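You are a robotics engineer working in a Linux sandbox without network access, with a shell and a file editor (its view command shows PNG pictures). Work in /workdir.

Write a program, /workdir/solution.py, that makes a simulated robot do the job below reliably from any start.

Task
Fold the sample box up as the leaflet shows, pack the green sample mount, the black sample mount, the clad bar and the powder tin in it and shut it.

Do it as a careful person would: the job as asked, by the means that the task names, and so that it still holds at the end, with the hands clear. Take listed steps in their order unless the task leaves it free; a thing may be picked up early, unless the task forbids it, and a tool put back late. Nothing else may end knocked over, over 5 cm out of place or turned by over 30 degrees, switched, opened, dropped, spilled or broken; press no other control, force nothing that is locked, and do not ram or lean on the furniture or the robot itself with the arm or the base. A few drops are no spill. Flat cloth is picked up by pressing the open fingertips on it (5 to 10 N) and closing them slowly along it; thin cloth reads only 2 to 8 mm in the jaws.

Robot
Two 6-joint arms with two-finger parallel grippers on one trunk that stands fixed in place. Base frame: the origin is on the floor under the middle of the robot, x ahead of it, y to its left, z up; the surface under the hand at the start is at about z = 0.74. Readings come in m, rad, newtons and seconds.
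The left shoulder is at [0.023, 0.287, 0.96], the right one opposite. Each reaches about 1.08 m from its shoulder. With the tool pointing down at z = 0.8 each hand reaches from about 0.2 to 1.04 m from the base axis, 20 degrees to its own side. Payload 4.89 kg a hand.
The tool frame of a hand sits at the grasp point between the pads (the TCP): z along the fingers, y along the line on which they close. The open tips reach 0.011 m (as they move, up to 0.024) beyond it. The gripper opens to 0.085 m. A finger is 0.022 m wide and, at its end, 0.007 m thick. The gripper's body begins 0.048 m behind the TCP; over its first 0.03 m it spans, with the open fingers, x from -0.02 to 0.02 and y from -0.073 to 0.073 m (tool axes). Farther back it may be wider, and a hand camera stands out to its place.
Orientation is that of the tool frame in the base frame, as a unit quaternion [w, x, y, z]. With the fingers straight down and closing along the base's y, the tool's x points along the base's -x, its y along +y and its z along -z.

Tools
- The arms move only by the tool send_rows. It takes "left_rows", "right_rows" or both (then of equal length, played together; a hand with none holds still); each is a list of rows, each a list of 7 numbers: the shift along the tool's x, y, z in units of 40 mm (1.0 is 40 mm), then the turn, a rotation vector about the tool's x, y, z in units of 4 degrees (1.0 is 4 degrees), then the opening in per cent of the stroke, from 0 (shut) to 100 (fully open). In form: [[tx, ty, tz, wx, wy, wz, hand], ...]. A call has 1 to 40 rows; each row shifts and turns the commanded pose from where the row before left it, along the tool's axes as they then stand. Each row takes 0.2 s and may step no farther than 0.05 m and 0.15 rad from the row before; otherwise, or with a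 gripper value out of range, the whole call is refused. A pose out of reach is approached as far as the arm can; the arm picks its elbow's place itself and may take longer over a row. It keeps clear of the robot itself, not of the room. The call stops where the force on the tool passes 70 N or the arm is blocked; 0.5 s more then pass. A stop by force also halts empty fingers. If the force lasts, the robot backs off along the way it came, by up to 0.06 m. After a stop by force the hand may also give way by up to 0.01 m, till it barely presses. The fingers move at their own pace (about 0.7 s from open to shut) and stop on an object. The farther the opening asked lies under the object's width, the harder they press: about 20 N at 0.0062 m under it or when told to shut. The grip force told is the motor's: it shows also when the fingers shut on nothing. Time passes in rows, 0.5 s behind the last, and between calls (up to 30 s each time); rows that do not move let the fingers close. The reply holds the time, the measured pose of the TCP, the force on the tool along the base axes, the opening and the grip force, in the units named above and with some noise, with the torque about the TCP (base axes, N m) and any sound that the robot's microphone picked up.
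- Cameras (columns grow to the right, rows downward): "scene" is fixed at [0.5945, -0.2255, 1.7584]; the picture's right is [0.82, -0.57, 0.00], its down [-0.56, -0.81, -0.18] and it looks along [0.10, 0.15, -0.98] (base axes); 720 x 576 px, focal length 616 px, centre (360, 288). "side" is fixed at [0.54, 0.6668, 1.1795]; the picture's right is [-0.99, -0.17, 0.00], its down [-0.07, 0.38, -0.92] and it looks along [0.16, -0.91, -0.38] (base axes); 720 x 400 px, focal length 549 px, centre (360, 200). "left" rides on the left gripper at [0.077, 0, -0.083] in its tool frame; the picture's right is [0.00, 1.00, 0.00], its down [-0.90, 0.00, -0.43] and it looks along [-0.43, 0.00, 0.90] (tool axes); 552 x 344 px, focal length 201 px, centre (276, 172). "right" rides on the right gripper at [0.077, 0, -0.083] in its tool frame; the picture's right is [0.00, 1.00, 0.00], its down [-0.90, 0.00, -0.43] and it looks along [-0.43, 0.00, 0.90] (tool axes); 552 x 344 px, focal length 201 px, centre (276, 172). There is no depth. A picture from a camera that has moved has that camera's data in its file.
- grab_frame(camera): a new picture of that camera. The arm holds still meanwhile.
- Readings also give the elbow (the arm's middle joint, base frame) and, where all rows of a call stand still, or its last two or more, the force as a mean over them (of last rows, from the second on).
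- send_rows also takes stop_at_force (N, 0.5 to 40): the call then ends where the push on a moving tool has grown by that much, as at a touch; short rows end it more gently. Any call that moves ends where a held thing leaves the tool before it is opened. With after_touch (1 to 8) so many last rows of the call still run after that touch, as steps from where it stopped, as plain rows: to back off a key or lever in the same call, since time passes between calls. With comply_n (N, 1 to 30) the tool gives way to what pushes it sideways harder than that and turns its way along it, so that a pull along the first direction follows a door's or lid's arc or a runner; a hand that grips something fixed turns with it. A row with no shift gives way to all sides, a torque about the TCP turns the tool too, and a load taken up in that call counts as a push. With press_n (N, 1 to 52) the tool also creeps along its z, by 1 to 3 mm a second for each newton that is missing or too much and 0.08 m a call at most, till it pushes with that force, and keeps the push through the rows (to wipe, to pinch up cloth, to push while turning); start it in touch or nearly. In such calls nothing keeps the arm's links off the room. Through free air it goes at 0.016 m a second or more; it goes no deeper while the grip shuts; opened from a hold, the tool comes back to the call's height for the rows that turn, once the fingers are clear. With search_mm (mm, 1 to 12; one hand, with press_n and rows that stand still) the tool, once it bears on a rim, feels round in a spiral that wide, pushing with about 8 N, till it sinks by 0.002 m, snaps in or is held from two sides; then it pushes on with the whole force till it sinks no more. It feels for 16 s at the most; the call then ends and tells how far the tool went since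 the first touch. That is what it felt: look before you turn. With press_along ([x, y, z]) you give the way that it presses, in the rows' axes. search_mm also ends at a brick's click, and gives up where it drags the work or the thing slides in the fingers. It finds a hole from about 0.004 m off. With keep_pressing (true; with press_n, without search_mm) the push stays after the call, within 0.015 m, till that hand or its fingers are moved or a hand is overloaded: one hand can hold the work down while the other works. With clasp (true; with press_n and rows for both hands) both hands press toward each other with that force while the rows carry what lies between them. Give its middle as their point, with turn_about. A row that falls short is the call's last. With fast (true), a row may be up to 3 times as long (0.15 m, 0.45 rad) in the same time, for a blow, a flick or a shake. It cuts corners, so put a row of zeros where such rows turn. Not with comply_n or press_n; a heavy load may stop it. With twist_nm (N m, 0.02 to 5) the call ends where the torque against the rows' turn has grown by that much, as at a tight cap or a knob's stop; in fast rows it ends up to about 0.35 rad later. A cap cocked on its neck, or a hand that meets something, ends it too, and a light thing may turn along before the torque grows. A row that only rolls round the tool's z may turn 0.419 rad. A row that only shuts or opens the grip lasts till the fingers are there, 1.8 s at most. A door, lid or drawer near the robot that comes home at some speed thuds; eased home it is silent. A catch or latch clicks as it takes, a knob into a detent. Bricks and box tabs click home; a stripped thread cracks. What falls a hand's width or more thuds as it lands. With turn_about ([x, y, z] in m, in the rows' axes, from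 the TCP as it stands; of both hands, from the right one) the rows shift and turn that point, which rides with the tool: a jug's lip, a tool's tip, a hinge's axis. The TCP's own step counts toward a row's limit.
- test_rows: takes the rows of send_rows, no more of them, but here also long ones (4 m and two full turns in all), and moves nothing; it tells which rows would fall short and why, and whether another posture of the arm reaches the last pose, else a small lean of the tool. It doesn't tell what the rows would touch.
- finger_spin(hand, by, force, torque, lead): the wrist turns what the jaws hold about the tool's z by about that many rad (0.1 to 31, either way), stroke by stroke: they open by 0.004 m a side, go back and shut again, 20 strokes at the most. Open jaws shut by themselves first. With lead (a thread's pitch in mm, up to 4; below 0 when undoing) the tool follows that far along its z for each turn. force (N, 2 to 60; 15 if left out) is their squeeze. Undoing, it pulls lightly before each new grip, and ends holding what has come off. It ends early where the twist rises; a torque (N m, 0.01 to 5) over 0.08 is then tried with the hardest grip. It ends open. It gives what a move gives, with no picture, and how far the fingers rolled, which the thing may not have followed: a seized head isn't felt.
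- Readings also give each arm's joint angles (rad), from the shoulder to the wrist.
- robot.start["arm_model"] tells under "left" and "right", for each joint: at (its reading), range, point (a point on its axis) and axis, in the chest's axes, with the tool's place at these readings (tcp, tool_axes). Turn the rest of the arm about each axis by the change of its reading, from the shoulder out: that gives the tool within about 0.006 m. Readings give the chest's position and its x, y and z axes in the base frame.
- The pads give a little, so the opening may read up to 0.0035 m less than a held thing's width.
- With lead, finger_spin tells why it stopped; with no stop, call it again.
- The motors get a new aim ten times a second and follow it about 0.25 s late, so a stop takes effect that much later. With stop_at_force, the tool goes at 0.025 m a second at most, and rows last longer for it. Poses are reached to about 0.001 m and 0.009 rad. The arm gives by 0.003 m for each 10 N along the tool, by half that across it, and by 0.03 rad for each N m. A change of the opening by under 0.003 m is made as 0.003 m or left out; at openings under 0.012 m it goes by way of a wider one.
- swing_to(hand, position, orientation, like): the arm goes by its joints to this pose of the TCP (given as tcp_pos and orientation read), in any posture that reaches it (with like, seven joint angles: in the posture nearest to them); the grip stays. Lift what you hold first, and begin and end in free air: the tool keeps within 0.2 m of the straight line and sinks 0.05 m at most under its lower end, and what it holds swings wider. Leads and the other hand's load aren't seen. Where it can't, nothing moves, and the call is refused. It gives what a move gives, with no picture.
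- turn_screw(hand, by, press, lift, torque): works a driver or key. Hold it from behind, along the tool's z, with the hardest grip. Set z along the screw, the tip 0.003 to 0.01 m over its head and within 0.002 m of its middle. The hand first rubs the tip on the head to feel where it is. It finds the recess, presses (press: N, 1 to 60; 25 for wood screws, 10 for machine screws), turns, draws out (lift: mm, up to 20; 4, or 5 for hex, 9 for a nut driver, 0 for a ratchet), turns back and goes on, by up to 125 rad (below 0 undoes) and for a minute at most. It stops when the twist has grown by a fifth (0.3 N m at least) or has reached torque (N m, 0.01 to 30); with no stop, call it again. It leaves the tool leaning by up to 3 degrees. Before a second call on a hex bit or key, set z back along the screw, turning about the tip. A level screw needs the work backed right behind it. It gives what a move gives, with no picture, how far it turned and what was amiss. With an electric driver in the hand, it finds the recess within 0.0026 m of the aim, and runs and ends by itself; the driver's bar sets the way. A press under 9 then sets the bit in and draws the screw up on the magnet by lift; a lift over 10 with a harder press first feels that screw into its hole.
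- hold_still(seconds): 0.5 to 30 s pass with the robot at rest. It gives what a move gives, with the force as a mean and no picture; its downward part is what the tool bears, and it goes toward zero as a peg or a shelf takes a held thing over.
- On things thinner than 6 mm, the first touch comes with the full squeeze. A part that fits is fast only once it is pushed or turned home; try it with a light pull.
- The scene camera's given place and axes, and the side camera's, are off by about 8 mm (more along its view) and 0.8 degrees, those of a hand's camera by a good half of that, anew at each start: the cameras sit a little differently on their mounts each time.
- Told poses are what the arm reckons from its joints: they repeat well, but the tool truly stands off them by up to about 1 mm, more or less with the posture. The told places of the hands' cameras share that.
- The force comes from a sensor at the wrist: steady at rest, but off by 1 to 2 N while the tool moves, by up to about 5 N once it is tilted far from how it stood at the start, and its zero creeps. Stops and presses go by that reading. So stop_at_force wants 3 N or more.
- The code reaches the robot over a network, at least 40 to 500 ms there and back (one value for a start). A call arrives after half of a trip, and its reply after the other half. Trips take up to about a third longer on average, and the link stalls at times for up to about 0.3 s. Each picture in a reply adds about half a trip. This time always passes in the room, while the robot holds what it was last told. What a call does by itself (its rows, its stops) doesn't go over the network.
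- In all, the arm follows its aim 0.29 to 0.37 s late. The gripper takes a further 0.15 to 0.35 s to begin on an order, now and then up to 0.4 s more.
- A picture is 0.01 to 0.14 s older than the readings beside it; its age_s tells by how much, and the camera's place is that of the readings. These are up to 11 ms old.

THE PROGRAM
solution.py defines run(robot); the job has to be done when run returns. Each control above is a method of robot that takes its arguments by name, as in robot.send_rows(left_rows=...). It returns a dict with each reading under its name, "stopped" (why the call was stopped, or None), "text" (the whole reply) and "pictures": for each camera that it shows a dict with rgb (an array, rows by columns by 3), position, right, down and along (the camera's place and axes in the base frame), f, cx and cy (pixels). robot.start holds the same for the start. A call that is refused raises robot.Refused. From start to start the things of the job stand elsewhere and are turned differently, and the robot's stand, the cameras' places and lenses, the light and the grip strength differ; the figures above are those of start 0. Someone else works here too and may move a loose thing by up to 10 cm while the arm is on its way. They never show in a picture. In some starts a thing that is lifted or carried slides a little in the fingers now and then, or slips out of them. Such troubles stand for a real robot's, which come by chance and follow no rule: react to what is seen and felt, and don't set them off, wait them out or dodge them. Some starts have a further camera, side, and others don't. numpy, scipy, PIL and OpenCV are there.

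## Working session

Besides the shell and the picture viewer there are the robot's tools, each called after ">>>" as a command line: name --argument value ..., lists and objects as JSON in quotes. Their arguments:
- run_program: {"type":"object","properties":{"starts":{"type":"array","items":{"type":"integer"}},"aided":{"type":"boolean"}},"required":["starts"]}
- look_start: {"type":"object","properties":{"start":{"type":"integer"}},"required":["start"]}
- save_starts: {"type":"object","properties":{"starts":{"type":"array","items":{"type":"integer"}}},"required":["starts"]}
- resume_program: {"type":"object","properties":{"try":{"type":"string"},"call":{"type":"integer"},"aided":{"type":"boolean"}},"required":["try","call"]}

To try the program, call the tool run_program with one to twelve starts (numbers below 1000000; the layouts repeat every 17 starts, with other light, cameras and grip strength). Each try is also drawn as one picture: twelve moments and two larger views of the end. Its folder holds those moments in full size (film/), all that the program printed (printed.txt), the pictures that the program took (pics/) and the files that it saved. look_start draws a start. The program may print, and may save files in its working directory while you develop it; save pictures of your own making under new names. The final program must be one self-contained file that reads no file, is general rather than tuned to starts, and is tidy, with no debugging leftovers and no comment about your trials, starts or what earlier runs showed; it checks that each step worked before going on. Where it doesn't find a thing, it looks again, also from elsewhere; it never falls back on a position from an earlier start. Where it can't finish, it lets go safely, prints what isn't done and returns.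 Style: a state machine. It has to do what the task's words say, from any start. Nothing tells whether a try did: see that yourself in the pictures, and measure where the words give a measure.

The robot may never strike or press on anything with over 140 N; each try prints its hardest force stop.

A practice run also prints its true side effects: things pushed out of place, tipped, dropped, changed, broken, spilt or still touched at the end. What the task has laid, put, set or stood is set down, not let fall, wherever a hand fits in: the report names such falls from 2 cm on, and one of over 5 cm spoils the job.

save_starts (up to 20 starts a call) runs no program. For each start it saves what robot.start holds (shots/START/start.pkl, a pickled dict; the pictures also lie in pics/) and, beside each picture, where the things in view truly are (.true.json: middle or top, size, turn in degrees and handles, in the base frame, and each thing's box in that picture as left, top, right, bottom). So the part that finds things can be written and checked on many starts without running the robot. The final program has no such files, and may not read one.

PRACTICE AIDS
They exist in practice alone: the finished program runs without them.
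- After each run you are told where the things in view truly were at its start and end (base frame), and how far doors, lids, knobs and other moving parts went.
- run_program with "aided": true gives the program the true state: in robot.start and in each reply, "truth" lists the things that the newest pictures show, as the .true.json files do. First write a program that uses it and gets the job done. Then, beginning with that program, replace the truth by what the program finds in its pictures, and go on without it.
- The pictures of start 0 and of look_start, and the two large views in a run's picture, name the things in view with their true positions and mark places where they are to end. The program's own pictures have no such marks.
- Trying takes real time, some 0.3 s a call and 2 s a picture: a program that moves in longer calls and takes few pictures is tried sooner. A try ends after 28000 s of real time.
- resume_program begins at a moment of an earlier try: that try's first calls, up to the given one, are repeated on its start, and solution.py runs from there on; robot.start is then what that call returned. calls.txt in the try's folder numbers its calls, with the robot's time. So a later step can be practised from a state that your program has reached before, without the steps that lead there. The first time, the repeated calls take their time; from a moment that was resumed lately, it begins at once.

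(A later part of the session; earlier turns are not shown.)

>>> run_program --starts '[100,101,103,104,107,108,109,110]' --aided true

```text
start 100: the program ran to its end; ended at 1371 s after 563 calls; force stops 0; side effects: none; picture: runs/056_start100/film.png
truly, at the start (base frame, m): sample box middle [0.731, -0.256, 0.741], turned -82.0 degrees; green sample mount middle [0.647, -0.032, 0.75], turned 92.0 degrees; sample box inside top [0.733, -0.256, 0.743], turned -82.0 degrees; black sample mount middle [0.864, -0.048, 0.75], turned -61.0 degrees; clad bar middle [0.974, -0.405, 0.749], turned -41.0 degrees; powder tin middle [0.588, -0.436, 0.752], turned 143.0 degrees; sample box inner wall middle [0.591, -0.275, 0.741], turned to 0.0 degrees (shut 90.0, open 0.0); sample box wall top middle [0.613, -0.272, 0.741], turned to 0.0 degrees (shut 90.0, open 0.0); sample box right front ear middle [0.649, -0.379, 0.741], turned to 0.0 degrees (shut 90.0, open 0.0); outer cone middle [0.78, 0.265, 0.876], turned -90.0 degrees; sample box front wall middle [0.636, -0.269, 0.741], turned to -0.0 degrees (shut 90.0, open 0.0); union nut middle [0.78, 0.265, 0.839], turned -90.0 degrees; sample box left front ear middle [0.62, -0.159, 0.741], turned to 0.0 degrees (shut 90.0, open 0.0); sample box right side middle [0.746, -0.367, 0.741], turned to 0.0 degrees (shut 90.0, open 0.0); sample box left side middle [0.716, -0.146, 0.741], turned to 0.0 degrees (shut 90.0, open 0.0); scrap tray middle [0.86, 0.11, 0.752], turned -90.0 degrees
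truly, at the end (base frame, m): sample box middle [0.643, -0.152, 0.741], turned -86.0 degrees; green sample mount middle [0.614, -0.12, 0.753], turned 97.0 degrees; sample box inside top [0.644, -0.152, 0.743], turned -86.0 degrees; black sample mount middle [0.669, -0.116, 0.753], turned -48.0 degrees; clad bar middle [0.676, -0.182, 0.752], turned -86.0 degrees; powder tin middle [0.622, -0.186, 0.755], turned 148.0 degrees; sample box right front ear middle [0.575, -0.225, 0.761], turned to 89.5 degrees (shut 90.0, open 0.0); sample box wall top middle [0.569, -0.157, 0.78], turned to 91.2 degrees (shut 90.0, open 0.0); sample box front wall middle [0.566, -0.158, 0.761], turned to 89.2 degrees (shut 90.0, open 0.0); sample box inner wall middle [0.573, -0.157, 0.761], turned to 87.8 degrees (shut 90.0, open 0.0); sample box lid flap middle [0.58, -0.157, 0.758], turned to 101.5 degrees (shut 90.0, open 0.0); sample box right side middle [0.65, -0.243, 0.761], turned to 89.4 degrees (shut 90.0, open 0.0); sample box right lid wing middle [0.652, -0.239, 0.762], turned to 87.1 degrees (shut 90.0, open 0.0); sample box left front ear middle [0.564, -0.09, 0.761], turned to 89.5 degrees (shut 90.0, open 0.0)
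truly, parts that move: sample box inner wall turns from 90 (shut) to 0 (open) degrees: 0 at the start, -0.6 to 109.3 on the way, 87.8 at the end; sample box wall top turns from 90 (shut) to 0 (open) degrees: 0 at the start, -0.5 to 98.8 on the way, 91.2 at the end; sample box right front ear turns from 90 (shut) to 0 (open) degrees: 0 at the start, -39.1 to 154.3 on the way, 89.5 at the end; sample box front wall turns from 90 (shut) to 0 (open) degrees: -0 at the start, -0 to 90.8 on the way, 89.2 at the end; sample box left front ear turns from 90 (shut) to 0 (open) degrees: 0 at the start, -45.1 to 156.4 on the way, 89.5 at the end; sample box right side turns from 90 (shut) to 0 (open) degrees: 0 at the start, -0.1 to 149.1 on the way, 89.4 at the end; sample box left side turns from 90 (shut) to 0 (open) degrees: 0 at the start, -0.1 to 150.5 on the way, 89.5 at the end; sample box back wall turns from 90 (shut) to 0 (open) degrees: -0 at the start, -0.3 to 90.6 on the way, 90.6 at the end
park black sample mount: the black sample mount slipped out of the fingers
The box is folded, packed and shut.

start 101: the program ran to its end; ended at 1014 s after 420 calls; force stops 0; side effects: none; picture: runs/056_start101/film.png
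truly, at the start (base frame, m): sample box middle [0.736, -0.145, 0.742], turned -63.0 degrees; green sample mount middle [0.562, 0.043, 0.75], turned -142.0 degrees; sample box inside top [0.737, -0.144, 0.743], turned -63.0 degrees; black sample mount middle [0.679, 0.062, 0.75], turned 71.0 degrees; clad bar middle [0.722, -0.374, 0.749], turned -3.0 degrees; powder tin middle [0.616, -0.359, 0.752], turned 1.0 degrees; outer cone middle [0.73, 0.315, 0.876], turned -90.0 degrees; union nut middle [0.73, 0.315, 0.839], turned -90.0 degrees; sample box left side middle [0.686, -0.045, 0.742], turned to -0.0 degrees (shut 90.0, open 0.0); sample box left front ear middle [0.599, -0.09, 0.742], turned to -0.0 degrees (shut 90.0, open 0.0); sample box inner wall middle [0.609, -0.208, 0.742], turned to 0.0 degrees (shut 90.0, open 0.0); sample box wall top middle [0.63, -0.198, 0.742], turned to 0.0 degrees (shut 90.0, open 0.0); scrap tray middle [0.81, 0.16, 0.752], turned -90.0 degrees; sample box left back ear middle [0.771, -0.003, 0.742], turned to 0.0 degrees (shut 90.0, open 0.0); sample box front wall middle [0.65, -0.188, 0.742], turned to -0.0 degrees (shut 90.0, open 0.0); sample box right front ear middle [0.699, -0.288, 0.742], turned to -0.0 degrees (shut 90.0, open 0.0)
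truly, at the end (base frame, m): sample box middle [0.597, -0.143, 0.741], turned -84.0 degrees; green sample mount middle [0.569, -0.113, 0.753], turned -136.0 degrees; sample box inside top [0.599, -0.143, 0.743], turned -84.0 degrees; black sample mount middle [0.622, -0.107, 0.753], turned 77.0 degrees; clad bar middle [0.632, -0.173, 0.752], turned -84.0 degrees; powder tin middle [0.576, -0.179, 0.755], turned 7.0 degrees; sample box right front ear middle [0.531, -0.218, 0.761], turned to 89.5 degrees (shut 90.0, open 0.0); sample box wall top middle [0.524, -0.151, 0.78], turned to 89.7 degrees (shut 90.0, open 0.0); sample box front wall middle [0.521, -0.151, 0.761], turned to 89.2 degrees (shut 90.0, open 0.0); sample box inner wall middle [0.528, -0.151, 0.761], turned to 89.3 degrees (shut 90.0, open 0.0); sample box lid flap middle [0.534, -0.15, 0.759], turned to 101.8 degrees (shut 90.0, open 0.0); sample box right side middle [0.606, -0.235, 0.761], turned to 89.2 degrees (shut 90.0, open 0.0); sample box right lid wing middle [0.609, -0.231, 0.763], turned to 87.1 degrees (shut 90.0, open 0.0); sample box left front ear middle [0.517, -0.084, 0.761], turned to 89.5 degrees (shut 90.0, open 0.0); sample box lid middle [0.602, -0.143, 0.777], turned to 91.9 degrees (shut 90.0, open 0.0); outer cone middle [0.73, 0.315, 0.876], turned -90.0 degrees
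truly, parts that move: sample box left side turns from 90 (shut) to 0 (open) degrees: -0 at the start, -0.1 to 150.7 on the way, 89.4 at the end; sample box left front ear turns from 90 (shut) to 0 (open) degrees: -0 at the start, -45.7 to 151.3 on the way, 89.5 at the end; sample box inner wall turns from 90 (shut) to 0 (open) degrees: 0 at the start, -0.6 to 108.9 on the way, 89.3 at the end; sample box wall top turns from 90 (shut) to 0 (open) degrees: 0 at the start, -0.5 to 98.5 on the way, 89.7 at the end; sample box left back ear turns from 90 (shut) to 0 (open) degrees: 0 at the start, -45.7 to 151.8 on the way, 90 at the end; sample box front wall turns from 90 (shut) to 0 (open) degrees: -0 at the start, -0 to 90.7 on the way, 89.2 at the end; sample box right front ear turns from 90 (shut) to 0 (open) degrees: -0 at the start, -39.4 to 155.9 on the way, 89.5 at the end; sample box right side turns from 90 (shut) to 0 (open) degrees: -0 at the start, -0.1 to 149.2 on the way, 89.2 at the end
The box is folded, packed and shut.

start 103: the program ran to its end; ended at 1252 s after 467 calls; force stops 0; side effects: none; picture: runs/056_start103/film.png
truly, at the start (base frame, m): sample box middle [0.729, -0.149, 0.741], turned -88.0 degrees; green sample mount middle [0.554, 0.079, 0.75], turned -97.0 degrees; sample box inside top [0.731, -0.149, 0.743], turned -88.0 degrees; black sample mount middle [0.697, 0.046, 0.75], turned -138.0 degrees; clad bar middle [0.612, -0.364, 0.749], turned -38.0 degrees; powder tin middle [0.926, -0.352, 0.752], turned -149.0 degrees; sample box right front ear middle [0.636, -0.263, 0.741], turned to 0.0 degrees (shut 90.0, open 0.0); sample box right side middle [0.733, -0.26, 0.741], turned to 0.0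 degrees (shut 90.0, open 0.0); sample box inner wall middle [0.588, -0.154, 0.741], turned to 0.0 degrees (shut 90.0, open 0.0); sample box wall top middle [0.61, -0.153, 0.741], turned to 0.0 degrees (shut 90.0, open 0.0); sample box front wall middle [0.633, -0.153, 0.741], turned to -0.0 degrees (shut 90.0, open 0.0); outer cone middle [0.73, 0.315, 0.876], turned -90.0 degrees; sample box left front ear middle [0.628, -0.042, 0.741], turned to 0.0 degrees (shut 90.0, open 0.0); sample box right back ear middle [0.828, -0.257, 0.741], turned to 0.0 degrees (shut 90.0, open 0.0); union nut middle [0.73, 0.315, 0.839], turned -90.0 degrees; sample box left side middle [0.725, -0.038, 0.741], turned to 0.0 degrees (shut 90.0, open 0.0)
truly, at the end (base frame, m): sample box middle [0.592, -0.143, 0.741], turned -85.0 degrees; green sample mount middle [0.563, -0.111, 0.753], turned -92.0 degrees; sample box inside top [0.594, -0.143, 0.743], turned -85.0 degrees; black sample mount middle [0.619, -0.107, 0.753], turned -134.0 degrees; clad bar middle [0.628, -0.173, 0.752], turned -85.0 degrees; powder tin middle [0.571, -0.178, 0.755], turned -142.0 degrees; sample box right front ear middle [0.525, -0.217, 0.761], turned to 89.5 degrees (shut 90.0, open 0.0); sample box wall top middle [0.519, -0.149, 0.78], turned to 90.6 degrees (shut 90.0, open 0.0); sample box front wall middle [0.516, -0.15, 0.761], turned to 89.2 degrees (shut 90.0, open 0.0); sample box inner wall middle [0.523, -0.149, 0.761], turned to 88.4 degrees (shut 90.0, open 0.0); sample box lid flap middle [0.528, -0.149, 0.76], turned to 98.0 degrees (shut 90.0, open 0.0); sample box right side middle [0.6, -0.234, 0.761], turned to 89.5 degrees (shut 90.0, open 0.0); sample box right lid wing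 middle [0.603, -0.23, 0.763], turned to 87.1 degrees (shut 90.0, open 0.0); sample box left front ear middle [0.513, -0.082, 0.761], turned to 89.5 degrees (shut 90.0, open 0.0); sample box lid middle [0.597, -0.142, 0.778], turned to 91.5 degrees (shut 90.0, open 0.0); outer cone middle [0.73, 0.315, 0.876], turned -90.0 degrees
truly, parts that move: sample box right front ear turns from 90 (shut) to 0 (open) degrees: 0 at the start, -44.7 to 154.1 on the way, 89.5 at the end; sample box right side turns from 90 (shut) to 0 (open) degrees: 0 at the start, -0.1 to 150.4 on the way, 89.5 at the end; sample box inner wall turns from 90 (shut) to 0 (open) degrees: 0 at the start, -0.2 to 109.4 on the way, 88.4 at the end; sample box wall top turns from 90 (shut) to 0 (open) degrees: 0 at the start, -0.5 to 98.9 on the way, 90.6 at the end; sample box front wall turns from 90 (shut) to 0 (open) degrees: -0 at the start, -0 to 90.8 on the way, 89.2 at the end; sample box left front ear turns from 90 (shut) to 0 (open) degrees: 0 at the start, -46.2 to 155.7 on the way, 89.5 at the end; sample box right back ear turns from 90 (shut) to 0 (open) degrees: 0 at the start, -44.7 to 152.8 on the way, 90.1 at the end; sample box left side turns from 90 (shut) to 0 (open) degrees: 0 at the start, -0.1 to 150.8 on the way, 89.5 at the end
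The box is folded, packed and shut.

start 104: the program ran to its end; ended at 1159 s after 519 calls; force stops 0; side effects: none; picture: runs/056_start104/film.png
truly, at the start (base frame, m): sample box middle [0.758, -0.213, 0.741], turned -112.0 degrees; green sample mount middle [0.767, 0.147, 0.75], turned 21.0 degrees; sample box inside top [0.759, -0.214, 0.743], turned -112.0 degrees; black sample mount middle [0.692, -0.015, 0.75], turned -55.0 degrees; clad bar middle [0.675, -0.387, 0.749], turned -23.0 degrees; powder tin middle [0.852, -0.468, 0.752], turned -11.0 degrees; outer cone middle [0.78, 0.265, 0.876], turned -90.0 degrees; union nut middle [0.78, 0.265, 0.839], turned -90.0 degrees; sample box right front ear middle [0.625, -0.279, 0.741], turned to 0.0 degrees (shut 90.0, open 0.0); sample box left front ear middle [0.71, -0.074, 0.741], turned to 0.0 degrees (shut 90.0, open 0.0); sample box right side middle [0.715, -0.316, 0.741], turned to 0.0 degrees (shut 90.0, open 0.0); sample box inner wall middle [0.627, -0.159, 0.741], turned to 0.0 degrees (shut 90.0, open 0.0); sample box wall top middle [0.648, -0.168, 0.741], turned to 0.0 degrees (shut 90.0, open 0.0); scrap tray middle [0.86, 0.11, 0.752], turned -90.0 degrees; sample box front wall middle [0.669, -0.177, 0.741], turned to -0.0 degrees (shut 90.0, open 0.0)
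truly, at the end (base frame, m): sample box middle [0.642, -0.146, 0.741], turned -86.0 degrees; green sample mount middle [0.615, -0.114, 0.753], turned -6.0 degrees; sample box inside top [0.644, -0.146, 0.743], turned -86.0 degrees; black sample mount middle [0.67, -0.11, 0.753], turned -52.0 degrees; clad bar middle [0.675, -0.176, 0.752], turned -86.0 degrees; powder tin middle [0.62, -0.18, 0.755], turned -7.0 degrees; sample box right front ear middle [0.574, -0.219, 0.761], turned to 89.5 degrees (shut 90.0, open 0.0); sample box wall top middle [0.569, -0.151, 0.78], turned to 90.2 degrees (shut 90.0, open 0.0); sample box front wall middle [0.566, -0.152, 0.761], turned to 89.2 degrees (shut 90.0, open 0.0); sample box inner wall middle [0.573, -0.151, 0.761], turned to 88.8 degrees (shut 90.0, open 0.0); sample box lid flap middle [0.579, -0.151, 0.758], turned to 99.8 degrees (shut 90.0, open 0.0); sample box right side middle [0.649, -0.238, 0.761], turned to 89.4 degrees (shut 90.0, open 0.0); sample box right lid wing middle [0.651, -0.234, 0.762], turned to 87.1 degrees (shut 90.0, open 0.0); sample box left front ear middle [0.565, -0.084, 0.761], turned to 89.5 degrees (shut 90.0, open 0.0)
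truly, parts that move: sample box right front ear turns from 90 (shut) to 0 (open) degrees: 0 at the start, -41.8 to 150.4 on the way, 89.5 at the end; sample box left front ear turns from 90 (shut) to 0 (open) degrees: 0 at the start, -41.3 to 154.9 on the way, 89.5 at the end; sample box right side turns from 90 (shut) to 0 (open) degrees: 0 at the start, -0.1 to 149.7 on the way, 89.4 at the end; sample box inner wall turns from 90 (shut) to 0 (open) degrees: 0 at the start, -0.3 to 108.8 on the way, 88.8 at the end; sample box wall top turns from 90 (shut) to 0 (open) degrees: 0 at the start, -0.7 to 98.3 on the way, 90.2 at the end; sample box front wall turns from 90 (shut) to 0 (open) degrees: -0 at the start, -0 to 90.8 on the way, 89.2 at the end; sample box back wall turns from 90 (shut) to 0 (open) degrees: -0 at the start, -0.3 to 90.6 on the way, 90.6 at the end; sample box right back ear turns from 90 (shut) to 0 (open) degrees: 0 at the start, -41.8 to 152.4 on the way, 90 at the end
The box is folded, packed and shut.

start 107: the program ran to its end; ended at 1126 s after 472 calls; force stops 0; side effects: none; picture: runs/056_start107/film.png
truly, at the start (base frame, m): sample box middle [0.685, -0.215, 0.742], turned -109.0 degrees; green sample mount middle [0.681, 0.153, 0.75], turned 27.0 degrees; sample box inside top [0.687, -0.216, 0.743], turned -109.0 degrees; black sample mount middle [0.825, -0.028, 0.75], turned -129.0 degrees; clad bar middle [0.569, -0.438, 0.749], turned 141.0 degrees; powder tin middle [0.808, -0.469, 0.752], turned 65.0 degrees; sample box right front ear middle [0.556, -0.288, 0.742], turned to -0.0 degrees (shut 90.0, open 0.0); outer cone middle [0.73, 0.315, 0.876], turned -90.0 degrees; union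 nut middle [0.73, 0.315, 0.839], turned -90.0 degrees; sample box inner wall middle [0.551, -0.168, 0.742], turned to 0.0 degrees (shut 90.0, open 0.0); sample box left front ear middle [0.629, -0.078, 0.742], turned to -0.0 degrees (shut 90.0, open 0.0); sample box right side middle [0.648, -0.32, 0.742], turned to -0.0 degrees (shut 90.0, open 0.0); sample box wall top middle [0.572, -0.176, 0.742], turned to 0.0 degrees (shut 90.0, open 0.0); sample box front wall middle [0.594, -0.183, 0.742], turned to -0.0 degrees (shut 90.0, open 0.0); scrap tray middle [0.81, 0.16, 0.752], turned -90.0 degrees; sample box left side middle [0.722, -0.11, 0.742], turned to -0.0 degrees (shut 90.0, open 0.0)
truly, at the end (base frame, m): sample box middle [0.599, -0.15, 0.741], turned -88.0 degrees; green sample mount middle [0.573, -0.118, 0.753], turned 29.0 degrees; sample box inside top [0.601, -0.15, 0.743], turned -88.0 degrees; black sample mount middle [0.627, -0.115, 0.753], turned -126.0 degrees; clad bar middle [0.634, -0.181, 0.752], turned 92.0 degrees; powder tin middle [0.577, -0.184, 0.755], turned 68.0 degrees; sample box right front ear middle [0.529, -0.22, 0.761], turned to 89.5 degrees (shut 90.0, open 0.0); sample box wall top middle [0.526, -0.153, 0.78], turned to 91.7 degrees (shut 90.0, open 0.0); sample box front wall middle [0.523, -0.153, 0.761], turned to 89.2 degrees (shut 90.0, open 0.0); sample box inner wall middle [0.53, -0.153, 0.761], turned to 87.3 degrees (shut 90.0, open 0.0); sample box lid flap middle [0.535, -0.152, 0.76], turned to 97.8 degrees (shut 90.0, open 0.0); sample box right side middle [0.603, -0.241, 0.761], turned to 89.6 degrees (shut 90.0, open 0.0); sample box right lid wing middle [0.605, -0.237, 0.763], turned to 87.1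 degrees (shut 90.0, open 0.0); sample box left front ear middle [0.523, -0.085, 0.761], turned to 89.5 degrees (shut 90.0, open 0.0); sample box lid middle [0.604, -0.15, 0.778], turned to 91.4 degrees (shut 90.0, open 0.0); outer cone middle [0.73, 0.315, 0.876], turned -90.0 degrees
truly, parts that move: sample box right front ear turns from 90 (shut) to 0 (open) degrees: -0 at the start, -47.8 to 153.4 on the way, 89.5 at the end; sample box inner wall turns from 90 (shut) to 0 (open) degrees: 0 at the start, -0.4 to 109.1 on the way, 87.3 at the end; sample box left front ear turns from 90 (shut) to 0 (open) degrees: -0 at the start, -38.5 to 152.6 on the way, 89.5 at the end; sample box right side turns from 90 (shut) to 0 (open) degrees: -0 at the start, -0.1 to 151.2 on the way, 89.6 at the end; sample box wall top turns from 90 (shut) to 0 (open) degrees: 0 at the start, -0.5 to 98.8 on the way, 91.7 at the end; sample box front wall turns from 90 (shut) to 0 (open) degrees: -0 at the start, -0 to 90.8 on the way, 89.2 at the end; sample box left side turns from 90 (shut) to 0 (open) degrees: -0 at the start, -0.1 to 148.9 on the way, 89.4 at the end; sample box back wall turns from 90 (shut) to 0 (open) degrees: -0.1 at the start, -0.3 to 90.6 on the way, 90.6 at the end
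The box is folded, packed and shut.

start 108: the program ran to its end; ended at 1017 s after 471 calls; force stops 0; side effects: none; picture: runs/056_start108/film.png
truly, at the start (base frame, m): sample box middle [0.663, -0.213, 0.741], turned -69.0 degrees; green sample mount middle [0.594, 0.042, 0.75], turned 85.0 degrees; sample box inside top [0.664, -0.212, 0.743], turned -69.0 degrees; black sample mount middle [0.682, 0.036, 0.75], turned -111.0 degrees; clad bar middle [0.732, -0.418, 0.749], turned 112.0 degrees; powder tin middle [0.63, -0.446, 0.752], turned 78.0 degrees; sample box inner wall middle [0.531, -0.265, 0.741], turned to 0.0 degrees (shut 90.0, open 0.0); sample box wall top middle [0.552, -0.257, 0.741], turned to -0.0 degrees (shut 90.0, open 0.0); sample box right front ear middle [0.612, -0.352, 0.741], turned to 0.0 degrees (shut 90.0, open 0.0); sample box front wall middle [0.573, -0.248, 0.741], turned to -0.0 degrees (shut 90.0, open 0.0); outer cone middle [0.73, 0.265, 0.876], turned -90.0 degrees; sample box left side middle [0.622, -0.11, 0.741], turned to 0.0 degrees (shut 90.0, open 0.0); sample box left front ear middle [0.532, -0.145, 0.741], turned to 0.0 degrees (shut 90.0, open 0.0); union nut middle [0.73, 0.265, 0.839], turned -90.0 degrees; sample box left back ear middle [0.711, -0.075, 0.741], turned to 0.0 degrees (shut 90.0, open 0.0); sample box right side middle [0.703, -0.317, 0.741], turned to 0.0 degrees (shut 90.0, open 0.0)
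truly, at the end (base frame, m): sample box middle [0.594, -0.153, 0.741], turned -83.0 degrees; green sample mount middle [0.565, -0.123, 0.753], turned 92.0 degrees; sample box inside top [0.596, -0.153, 0.743], turned -83.0 degrees; black sample mount middle [0.618, -0.115, 0.753], turned -103.0 degrees; clad bar middle [0.631, -0.181, 0.752], turned 97.0 degrees; powder tin middle [0.575, -0.188, 0.755], turned 86.0 degrees; sample box right front ear middle [0.53, -0.229, 0.761], turned to 89.5 degrees (shut 90.0, open 0.0); sample box wall top middle [0.521, -0.162, 0.781], turned to 89.0 degrees (shut 90.0, open 0.0); sample box front wall middle [0.518, -0.163, 0.761], turned to 89.2 degrees (shut 90.0, open 0.0); sample box inner wall middle [0.525, -0.162, 0.761], turned to 89.9 degrees (shut 90.0, open 0.0); sample box lid flap middle [0.531, -0.161, 0.759], turned to 99.7 degrees (shut 90.0, open 0.0); sample box right side middle [0.606, -0.244, 0.761], turned to 89.2 degrees (shut 90.0, open 0.0); sample box right lid wing middle [0.608, -0.24, 0.763], turned to 87.1 degrees (shut 90.0, open 0.0); sample box left front ear middle [0.513, -0.095, 0.761], turned to 89.5 degrees (shut 90.0, open 0.0); sample box lid middle [0.599, -0.153, 0.777], turned to 91.8 degrees (shut 90.0, open 0.0); outer cone middle [0.73, 0.265, 0.876], turned -90.0 degrees
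truly, parts that move: sample box inner wall turns from 90 (shut) to 0 (open) degrees: 0 at the start, -0.1 to 108.2 on the way, 89.9 at the end; sample box wall top turns from 90 (shut) to 0 (open) degrees: -0 at the start, -0.5 to 98.3 on the way, 89 at the end; sample box right front ear turns from 90 (shut) to 0 (open) degrees: 0 at the start, -41.8 to 152.5 on the way, 89.5 at the end; sample box front wall turns from 90 (shut) to 0 (open) degrees: -0 at the start, -0 to 90.7 on the way, 89.2 at the end; sample box left side turns from 90 (shut) to 0 (open) degrees: 0 at the start, -0.1 to 149.8 on the way, 89.2 at the end; sample box left front ear turns from 90 (shut) to 0 (open) degrees: 0 at the start, -42.1 to 153.8 on the way, 89.5 at the end; sample box left back ear turns from 90 (shut) to 0 (open) degrees: 0 at the start, -42.1 to 153.1 on the way, 90 at the end; sample box right side turns from 90 (shut) to 0 (open) degrees: 0 at the start, 0 to 149.7 on the way, 89.2 at the end
The box is folded, packed and shut.

start 109: the program ran to its end; ended at 1072 s after 460 calls; force stops 0; side effects: none; picture: runs/056_start109/film.png
truly, at the start (base frame, m): sample box middle [0.62, -0.109, 0.741], turned -117.0 degrees; green sample mount middle [0.599, 0.182, 0.75], turned -162.0 degrees; sample box inside top [0.621, -0.109, 0.743], turned -117.0 degrees; black sample mount middle [0.584, 0.111, 0.75], turned -168.0 degrees; clad bar middle [0.468, -0.339, 0.749], turned 64.0 degrees; powder tin middle [0.492, -0.478, 0.752], turned -54.0 degrees; sample box right back ear middle [0.654, -0.251, 0.741], turned to 0.0 degrees (shut 90.0, open 0.0); sample box right lid wing middle [0.742, -0.286, 0.741], turned to 0.0 degrees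 (shut 90.0, open 0.0); outer cone middle [0.63, 0.315, 0.876], turned -90.0 degrees; sample box right side middle [0.569, -0.207, 0.741], turned to 0.0 degrees (shut 90.0, open 0.0); sample box left front ear middle [0.584, 0.035, 0.741], turned to 0.0 degrees (shut 90.0, open 0.0); union nut middle [0.63, 0.315, 0.839], turned -90.0 degrees; sample box inner wall middle [0.494, -0.044, 0.741], turned to 0.0 degrees (shut 90.0, open 0.0); sample box wall top middle [0.514, -0.054, 0.741], turned to 0.0 degrees (shut 90.0, open 0.0); sample box left side middle [0.671, -0.01, 0.741], turned to 0.0 degrees (shut 90.0, open 0.0); sample box front wall middle [0.534, -0.064, 0.741], turned to -0.0 degrees (shut 90.0, open 0.0)
truly, at the end (base frame, m): sample box middle [0.521, -0.135, 0.741], turned -89.0 degrees; green sample mount middle [0.495, -0.102, 0.753], turned -162.0 degrees; sample box inside top [0.522, -0.135, 0.743], turned -89.0 degrees; black sample mount middle [0.549, -0.1, 0.753], turned -167.0 degrees; clad bar middle [0.553, -0.168, 0.752], turned 90.0 degrees; powder tin middle [0.498, -0.168, 0.755], turned -54.0 degrees; sample box right front ear middle [0.448, -0.203, 0.761], turned to 89.5 degrees (shut 90.0, open 0.0); outer cone middle [0.63, 0.315, 0.876], turned -90.0 degrees; sample box wall top middle [0.447, -0.136, 0.78], turned to 89.6 degrees (shut 90.0, open 0.0); sample box right side middle [0.522, -0.227, 0.761], turned to 89.3 degrees (shut 90.0, open 0.0); sample box right lid wing middle [0.524, -0.222, 0.762], turned to 87.1 degrees (shut 90.0, open 0.0); union nut middle [0.63, 0.315, 0.839], turned -90.0 degrees; sample box front wall middle [0.444, -0.136, 0.761], turned to 89.2 degrees (shut 90.0, open 0.0); sample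 box inner wall middle [0.451, -0.136, 0.761], turned to 89.4 degrees (shut 90.0, open 0.0); sample box lid flap middle [0.457, -0.136, 0.758], turned to 98.5 degrees (shut 90.0, open 0.0); burnt lens middle [0.6, 0.455, 0.748], turned -90.0 degrees
truly, parts that move: sample box right back ear turns from 90 (shut) to 0 (open) degrees: 0 at the start, -41.3 to 154.8 on the way, 90.2 at the end; sample box right lid wing turns from 90 (shut) to 0 (open) degrees: 0 at the start, 0 to 122.9 on the way, 87.1 at the end; sample box right side turns from 90 (shut) to 0 (open) degrees: 0 at the start, -0.1 to 149.6 on the way, 89.3 at the end; sample box left front ear turns from 90 (shut) to 0 (open) degrees: 0 at the start, -43.5 to 151.7 on the way, 89.5 at the end; sample box inner wall turns from 90 (shut) to 0 (open) degrees: 0 at the start, -0.6 to 109.4 on the way, 89.4 at the end; sample box wall top turns from 90 (shut) to 0 (open) degrees: 0 at the start, -0.5 to 98.4 on the way, 89.6 at the end; sample box left side turns from 90 (shut) to 0 (open) degrees: 0 at the start, -0.1 to 150.1 on the way, 89.4 at the end; sample box front wall turns from 90 (shut) to 0 (open) degrees: -0 at the start, -0 to 90.7 on the way, 89.2 at the end
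The box is folded, packed and shut.

start 110: the program ran to its end; ended at 1007 s after 447 calls; force stops 0; side effects: none; picture: runs/056_start110/film.png
truly, at the start (base frame, m): sample box middle [0.57, -0.135, 0.741], turned -77.0 degrees; green sample mount middle [0.594, 0.137, 0.75], turned -100.0 degrees; sample box inside top [0.572, -0.134, 0.743], turned -77.0 degrees; black sample mount middle [0.541, 0.054, 0.75], turned -107.0 degrees; clad bar middle [0.534, -0.432, 0.749], turned -110.0 degrees; powder tin middle [0.74, -0.37, 0.752], turned -47.0 degrees; sample box left back ear middle [0.638, -0.005, 0.741], turned to 0.0 degrees (shut 90.0, open 0.0); sample box right front ear middle [0.501, -0.265, 0.741], turned to 0.0 degrees (shut 90.0, open 0.0); sample box left lid wing middle [0.732, 0.008, 0.741], turned to 0.0 degrees (shut 90.0, open 0.0); scrap tray middle [0.71, 0.16, 0.752], turned -90.0 degrees; sample box left side middle [0.545, -0.027, 0.741], turned to 0.0 degrees (shut 90.0, open 0.0); sample box right side middle [0.596, -0.243, 0.741], turned to 0.0 degrees (shut 90.0, open 0.0); outer cone middle [0.63, 0.315, 0.876], turned -90.0 degrees; union nut middle [0.63, 0.315, 0.839], turned -90.0 degrees; sample box back wall middle [0.664, -0.113, 0.741], turned to -0.0 degrees (shut 90.0, open 0.0); sample box lid middle [0.752, -0.092, 0.741], turned to 0.0 degrees (shut 90.0, open 0.0)
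truly, at the end (base frame, m): sample box middle [0.516, -0.142, 0.741], turned -85.0 degrees; green sample mount middle [0.486, -0.112, 0.753], turned -95.0 degrees; sample box inside top [0.518, -0.142, 0.743], turned -85.0 degrees; black sample mount middle [0.542, -0.106, 0.753], turned -102.0 degrees; clad bar middle [0.552, -0.173, 0.752], turned -85.0 degrees; powder tin middle [0.497, -0.176, 0.755], turned -41.0 degrees; sample box right front ear middle [0.449, -0.216, 0.761], turned to 89.5 degrees (shut 90.0, open 0.0); sample box wall top middle [0.443, -0.149, 0.781], turned to 88.9 degrees (shut 90.0, open 0.0); outer cone middle [0.63, 0.315, 0.876], turned -90.0 degrees; sample box front wall middle [0.439, -0.15, 0.761], turned to 89.2 degrees (shut 90.0, open 0.0); sample box right side middle [0.525, -0.234, 0.761], turned to 89.5 degrees (shut 90.0, open 0.0); sample box inner wall middle [0.447, -0.149, 0.761], turned to 90.1 degrees (shut 90.0, open 0.0); sample box right lid wing middle [0.527, -0.229, 0.762], turned to 87.1 degrees (shut 90.0, open 0.0); union nut middle [0.63, 0.315, 0.839], turned -90.0 degrees; sample box lid flap middle [0.452, -0.148, 0.759], turned to 97.1 degrees (shut 90.0, open 0.0); burnt lens middle [0.6, 0.455, 0.748], turned -90.0 degrees
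truly, parts that move: sample box left back ear turns from 90 (shut) to 0 (open) degrees: 0 at the start, -40.7 to 153.4 on the way, 90 at the end; sample box right front ear turns from 90 (shut) to 0 (open) degrees: 0 at the start, -43.9 to 152.6 on the way, 89.5 at the end; sample box left lid wing turns from 90 (shut) to 0 (open) degrees: 0 at the start, 0 to 124 on the way, 87.1 at the end; sample box left side turns from 90 (shut) to 0 (open) degrees: 0 at the start, -0.1 to 149.4 on the way, 89.4 at the end; sample box right side turns from 90 (shut) to 0 (open) degrees: 0 at the start, -0.1 to 150.2 on the way, 89.5 at the end; sample box back wall turns from 90 (shut) to 0 (open) degrees: -0 at the start, -0.3 to 90.6 on the way, 90.6 at the end; sample box lid turns from 90 (shut) to 0 (open) degrees: 0 at the start, -0.3 to 92 on the way, 92 at the end; sample box inner wall turns from 90 (shut) to 0 (open) degrees: 0 at the start, -0.7 to 109.1 on the way, 90.1 at the end
The box is folded, packed and shut.
```

```bash
cd /workdir; for r in runs/056_*; do echo $r; grep "^!!" $r/log.txt | cut -c1-150; done
```

```text
runs/056_start100
!! park black sample mount: the black sample mount slipped out of the fingers
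!! The box is folded, packed and shut.
runs/056_start101
!! The box is folded, packed and shut.
runs/056_start103
!! The box is folded, packed and shut.
runs/056_start104
!! The box is folded, packed and shut.
runs/056_start107
!! The box is folded, packed and shut.
runs/056_start108
!! The box is folded, packed and shut.
runs/056_start109
!! The box is folded, packed and shut.
runs/056_start110
!! The box is folded, packed and shut.
```

```bash
cd /workdir && ls src dev && wc -l src/* && cat dev/build.py
```

```text
dev:
base0.py
build.py
dry.py
final_v1.py
hook.py
kin.py
lg.sh
lib.py
mk.sh
mont.py
p_ajar.py
p_caught.py
rect.py
sub.py
t1.py
t10.py
t11.py
t12.py
t13.py
t14.py
t15.py
t16.py
t17.py
t18.py
t19.py
t2.py
t20.py
t21.py
t22.py
t23.py
t24.py
t3.py
t4.py
t5.py
t6.py
t7.py
t8.py
t9.py
util.py
v.py

src:
10_head.py
20_box.py
30_vision.py
40_robot.py
45_plans.py
50_job.py
   87 src/10_head.py
  105 src/20_box.py
  463 src/30_vision.py
  251 src/40_robot.py
  130 src/45_plans.py
  864 src/50_job.py
 1900 total
# build.py [final] | [stop=STATE] [from=runs/xxx:CALL]
import sys,glob,base64,zlib,pickle,re
A=dict(a.split('=',1) if '=' in a else (a,1) for a in sys.argv[1:])
s=''.join(open(f).read().rstrip('\n')+'\n\n' for f in sorted(glob.glob('/workdir/src/*.py'))).rstrip('\n')+'\n'
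if 'final' not in A:
    st='';c0=0;first={}
    if 'from' in A:
        r,c0=A['from'].split(':'); st=base64.b64encode(zlib.compress(open(f'/workdir/runs/{r}/state_{c0}.pkl','rb').read())).decode()
        m=pickle.load(open('/workdir/shots/0/start.pkl','rb'))
    s+=f"\nSTOP={A.get('stop','')!r}\nCALL0={c0}\nSTATE={st!r}\nCHEAT={'cheat' in A}\n"+open('/workdir/dev/hook.py').read()
if 'patch' in A: exec(open('/workdir/dev/'+A['patch']).read())
open('/workdir/solution.py','w').write(s); compile(s,'solution.py','exec')
```

```bash
cd /workdir && cat src/10_head* src/20_box*
```

```text
"""Folds the sample box, packs the two mounts, the clad bar and the powder tin, and shuts it.

Lengths are in mm and angles in degrees. "Table" coordinates are those of the robot's base, with
z = 0 on the table top. "Box" coordinates have their origin under the middle of the box's floor,
x toward the lid and y to the left of that.
"""
from collections import Counter, namedtuple
from functools import cached_property
from itertools import product

import cv2
import numpy as np
from scipy.spatial.transform import Rotation

TABLE_TOP = np.array([0.0, 0.0, 740.0])
X, Y, Z = np.eye(3)


# ---------------------------------------------------------------- geometry

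def vec(*values):
    return np.array(values, float)


def unit(v):
    return np.asarray(v, float) / np.linalg.norm(v, axis=-1, keepdims=True)


def sin(angle):
    return np.sin(np.radians(angle))


def cos(angle):
    return np.cos(np.radians(angle))


def wrap(angle):
    return (angle + 180.0) % 360.0 - 180.0


def ramp(values, low, high):
    return np.clip((values - low) / (high - low), 0, 1)


def heading(angle):
    return vec(cos(angle), sin(angle), 0)


def bearing(v):
    return float(np.degrees(np.arctan2(v[1], v[0])))


def turn(axis, angle):
    x, y, z = unit(axis)
    k = np.array([[0, -z, y], [z, 0, -x], [-y, x, 0]])
    return np.eye(3) + sin(angle) * k + (1 - cos(angle)) * k @ k


def from_base(point):
    return np.asarray(point, float) * 1000.0 - TABLE_TOP


def inside(outline, points):
    """Which of the points lie within the polygon."""
    x, y = points[..., 0, None], points[..., 1, None]
    (x0, y0), (x1, y1) = outline[:, :2].T, np.roll(outline[:, :2], -1, 0).T
    crossing = ((y0 > y) != (y1 > y)) & (x < x0 + (y - y0) * (x1 - x0) / (y1 - y0 + 1e-9))
    return crossing.sum(-1) % 2 == 1


class Place(namedtuple("Place", "x y yaw")):
    """Where something stands on the table."""

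    @property
    def origin(self):
        return vec(self.x, self.y, 0)

    @property
    def axes(self):
        return turn(Z, self.yaw)

    def to_table(self, points):
        return np.asarray(points, float) @ self.axes.T + self.origin

    def from_table(self, points):
        return (np.asarray(points, float) - self.origin) @ self.axes


# ---------------------------------------------------------------- the box

CARD = 3.0
Panel = namedtuple("Panel", "parent hinge way outline")


def mirrored(half):
    return half + [(x, -y) for x, y in reversed(half)]


def box_panels():
    """The panels of the flat blank, each with its hinge and the way it runs from there."""
    table = {
        "floor": (None, (0, 0), (1, 0), mirrored([(-77.5, 92.5), (77.5, 92.5)])),
        "front wall": ("floor", (-76.5, 0), (-1, 0), mirrored([(-116.5, 93), (-75.5, 93)])),
        "wall top": ("front wall", (-115.5, 0), (-1, 0), mirrored([(-123.5, 89), (-114.5, 89)])),
        "inner wall": ("wall top", (-122.5, 0), (-1, 0), mirrored(
            [(-159.5, 33), (-162.5, 35), (-162.5, 66), (-159.5, 68), (-159.5, 86.5), (-121.5, 89)])),
        "back wall": ("floor", (76.5, 0), (1, 0), mirrored([(75.5, 92), (116.5, 92)])),
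        "lid": ("back wall", (115.5, 0), (1, 0), mirrored([(114.5, 88), (259.7, 88)])),
        "flap": ("lid", (258.5, 0), (1, 0), mirrored([(257.5, 84.6), (290.3, 69.5)])),
    }
    wing = [(120.5, 86), (127.7, 99.7), (139.8, 110.2), (155.5, 118.3), (241, 118.3), (253.6, 86)]
    for side, s in (("left", 1), ("right", -1)):
        table[side + " side"] = ("floor", (0, 91.5 * s), (0, s), [
            (-74, 90.5 * s), (-74, 131 * s), (74, 131 * s), (74, 90.5 * s)])
        table[side + " wing"] = ("lid", (195, 87 * s), (0, s), [(x, y * s) for x, y in wing])
        for end, e, length in (("front", -1, 50.5), ("back", 1, 47.3)):
            ear = [(72, 95), (72, 129), (73 + 0.6 * length, 129), (73 + length, 119), (73 + length, 95)]
            table[f"{side} {end} ear"] = (
                side + " side", (73 * e, 110 * s), (e, 0), [(x * e, y * s) for x, y in ear])
    return {name: Panel(parent, vec(*hinge, CARD / 2), vec(*way, 0),
                        np.array([(x, y, CARD / 2) for x, y in outline]))
            for name, (parent, hinge, way, outline) in table.items()}


PANELS = box_panels()
SLOTS = [np.array([(-72, 32 * s), (-72, 69 * s), (-67.5, 69 * s), (-67.5, 32 * s)]) for s in (1, -1)]
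FLAT = dict.fromkeys(PANELS, 0.0)


def panel_frames(place, folds):
    """For each panel the rotation and shift that take it from the flat blank to the table."""
    frames = {"floor": (place.axes, place.origin)}
    for name, panel in PANELS.items():
        if panel.parent:
            axes, shift = frames[panel.parent]
            fold = turn(np.cross(panel.way, Z), folds[name])
            frames[name] = (axes @ fold, shift + axes @ (panel.hinge - fold @ panel.hinge))
    return frames


def on_blank(points):
    return np.any([inside(panel.outline, points) for panel in PANELS.values()], 0)


def rim_points(spacing=4.0):
    """Points along the rims of the panels: panel, point, way along, way out, if at a slot, if cut."""
    rims = [(name, panel.outline[:, :2], 1) for name, panel in PANELS.items()]
    rims += [("floor", slot, -1) for slot in SLOTS]
    found = []
    for name, outline, sense in rims:
        for a, b in zip(outline, np.roll(outline, -1, 0)):
            length = np.linalg.norm(b - a)
            along = vec(*(b - a) / length, 0)
            out = np.cross(along, Z)
            if inside(outline, (a + b) / 2 + 0.3 * out[:2]) == (sense > 0):
                out = -out
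            for s in np.arange(3.0 + (length - 6) % spacing / 2, length - 2.9, spacing):
                found.append((name, vec(*a, CARD / 2) + along * s, along, out, sense < 0))
    names, points, along, out, slot = map(np.array, zip(*found))
    return names, points, along, out, slot, slot | ~on_blank(points + 0.3 * out)


RIM_PANEL, RIM_POINT, RIM_ALONG, RIM_OUT, RIM_SLOT, RIM_CUT = rim_points()
RIM_INDEX = np.array([list(PANELS).index(name) for name in RIM_PANEL])


def folded_rims(place, folds):
    """The rim points on the table, and the axes of the panel that each belongs to."""
    frames = panel_frames(place, folds)
    axes = np.array([frames[name][0] for name in PANELS])[RIM_INDEX]
    shifts = np.array([frames[name][1] for name in PANELS])[RIM_INDEX]
    return np.einsum("nij,nj->ni", axes, RIM_POINT) + shifts, axes


def card_between(place, folds, eye, points):
    """How white the card looks that hides each point from the eye; 0 where none does.

    Card is the whiter the more it faces up toward the light.
    """
    nearest, white = np.ones(len(points)), np.zeros(len(points))
    for name, (axes, shift) in panel_frames(place, folds).items():
        a, b = (eye - shift) @ axes, (points - shift) @ axes
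        side = np.sign(a[2] - CARD / 2)
        s = ((1 + side) * CARD / 2 - a[2]) / (b[:, 2] - a[2] + 1e-9)
        hit = (s > 0) & (s < nearest)
        hit[hit] = inside(PANELS[name].outline, a + s[hit, None] * (b[hit] - a))
        nearest[hit], white[hit] = s[hit], whiteness(side * axes[2, 2])
    return white


def whiteness(upward):
    return 0.2 + 0.8 * ramp(upward, 0.1, 0.7)
```

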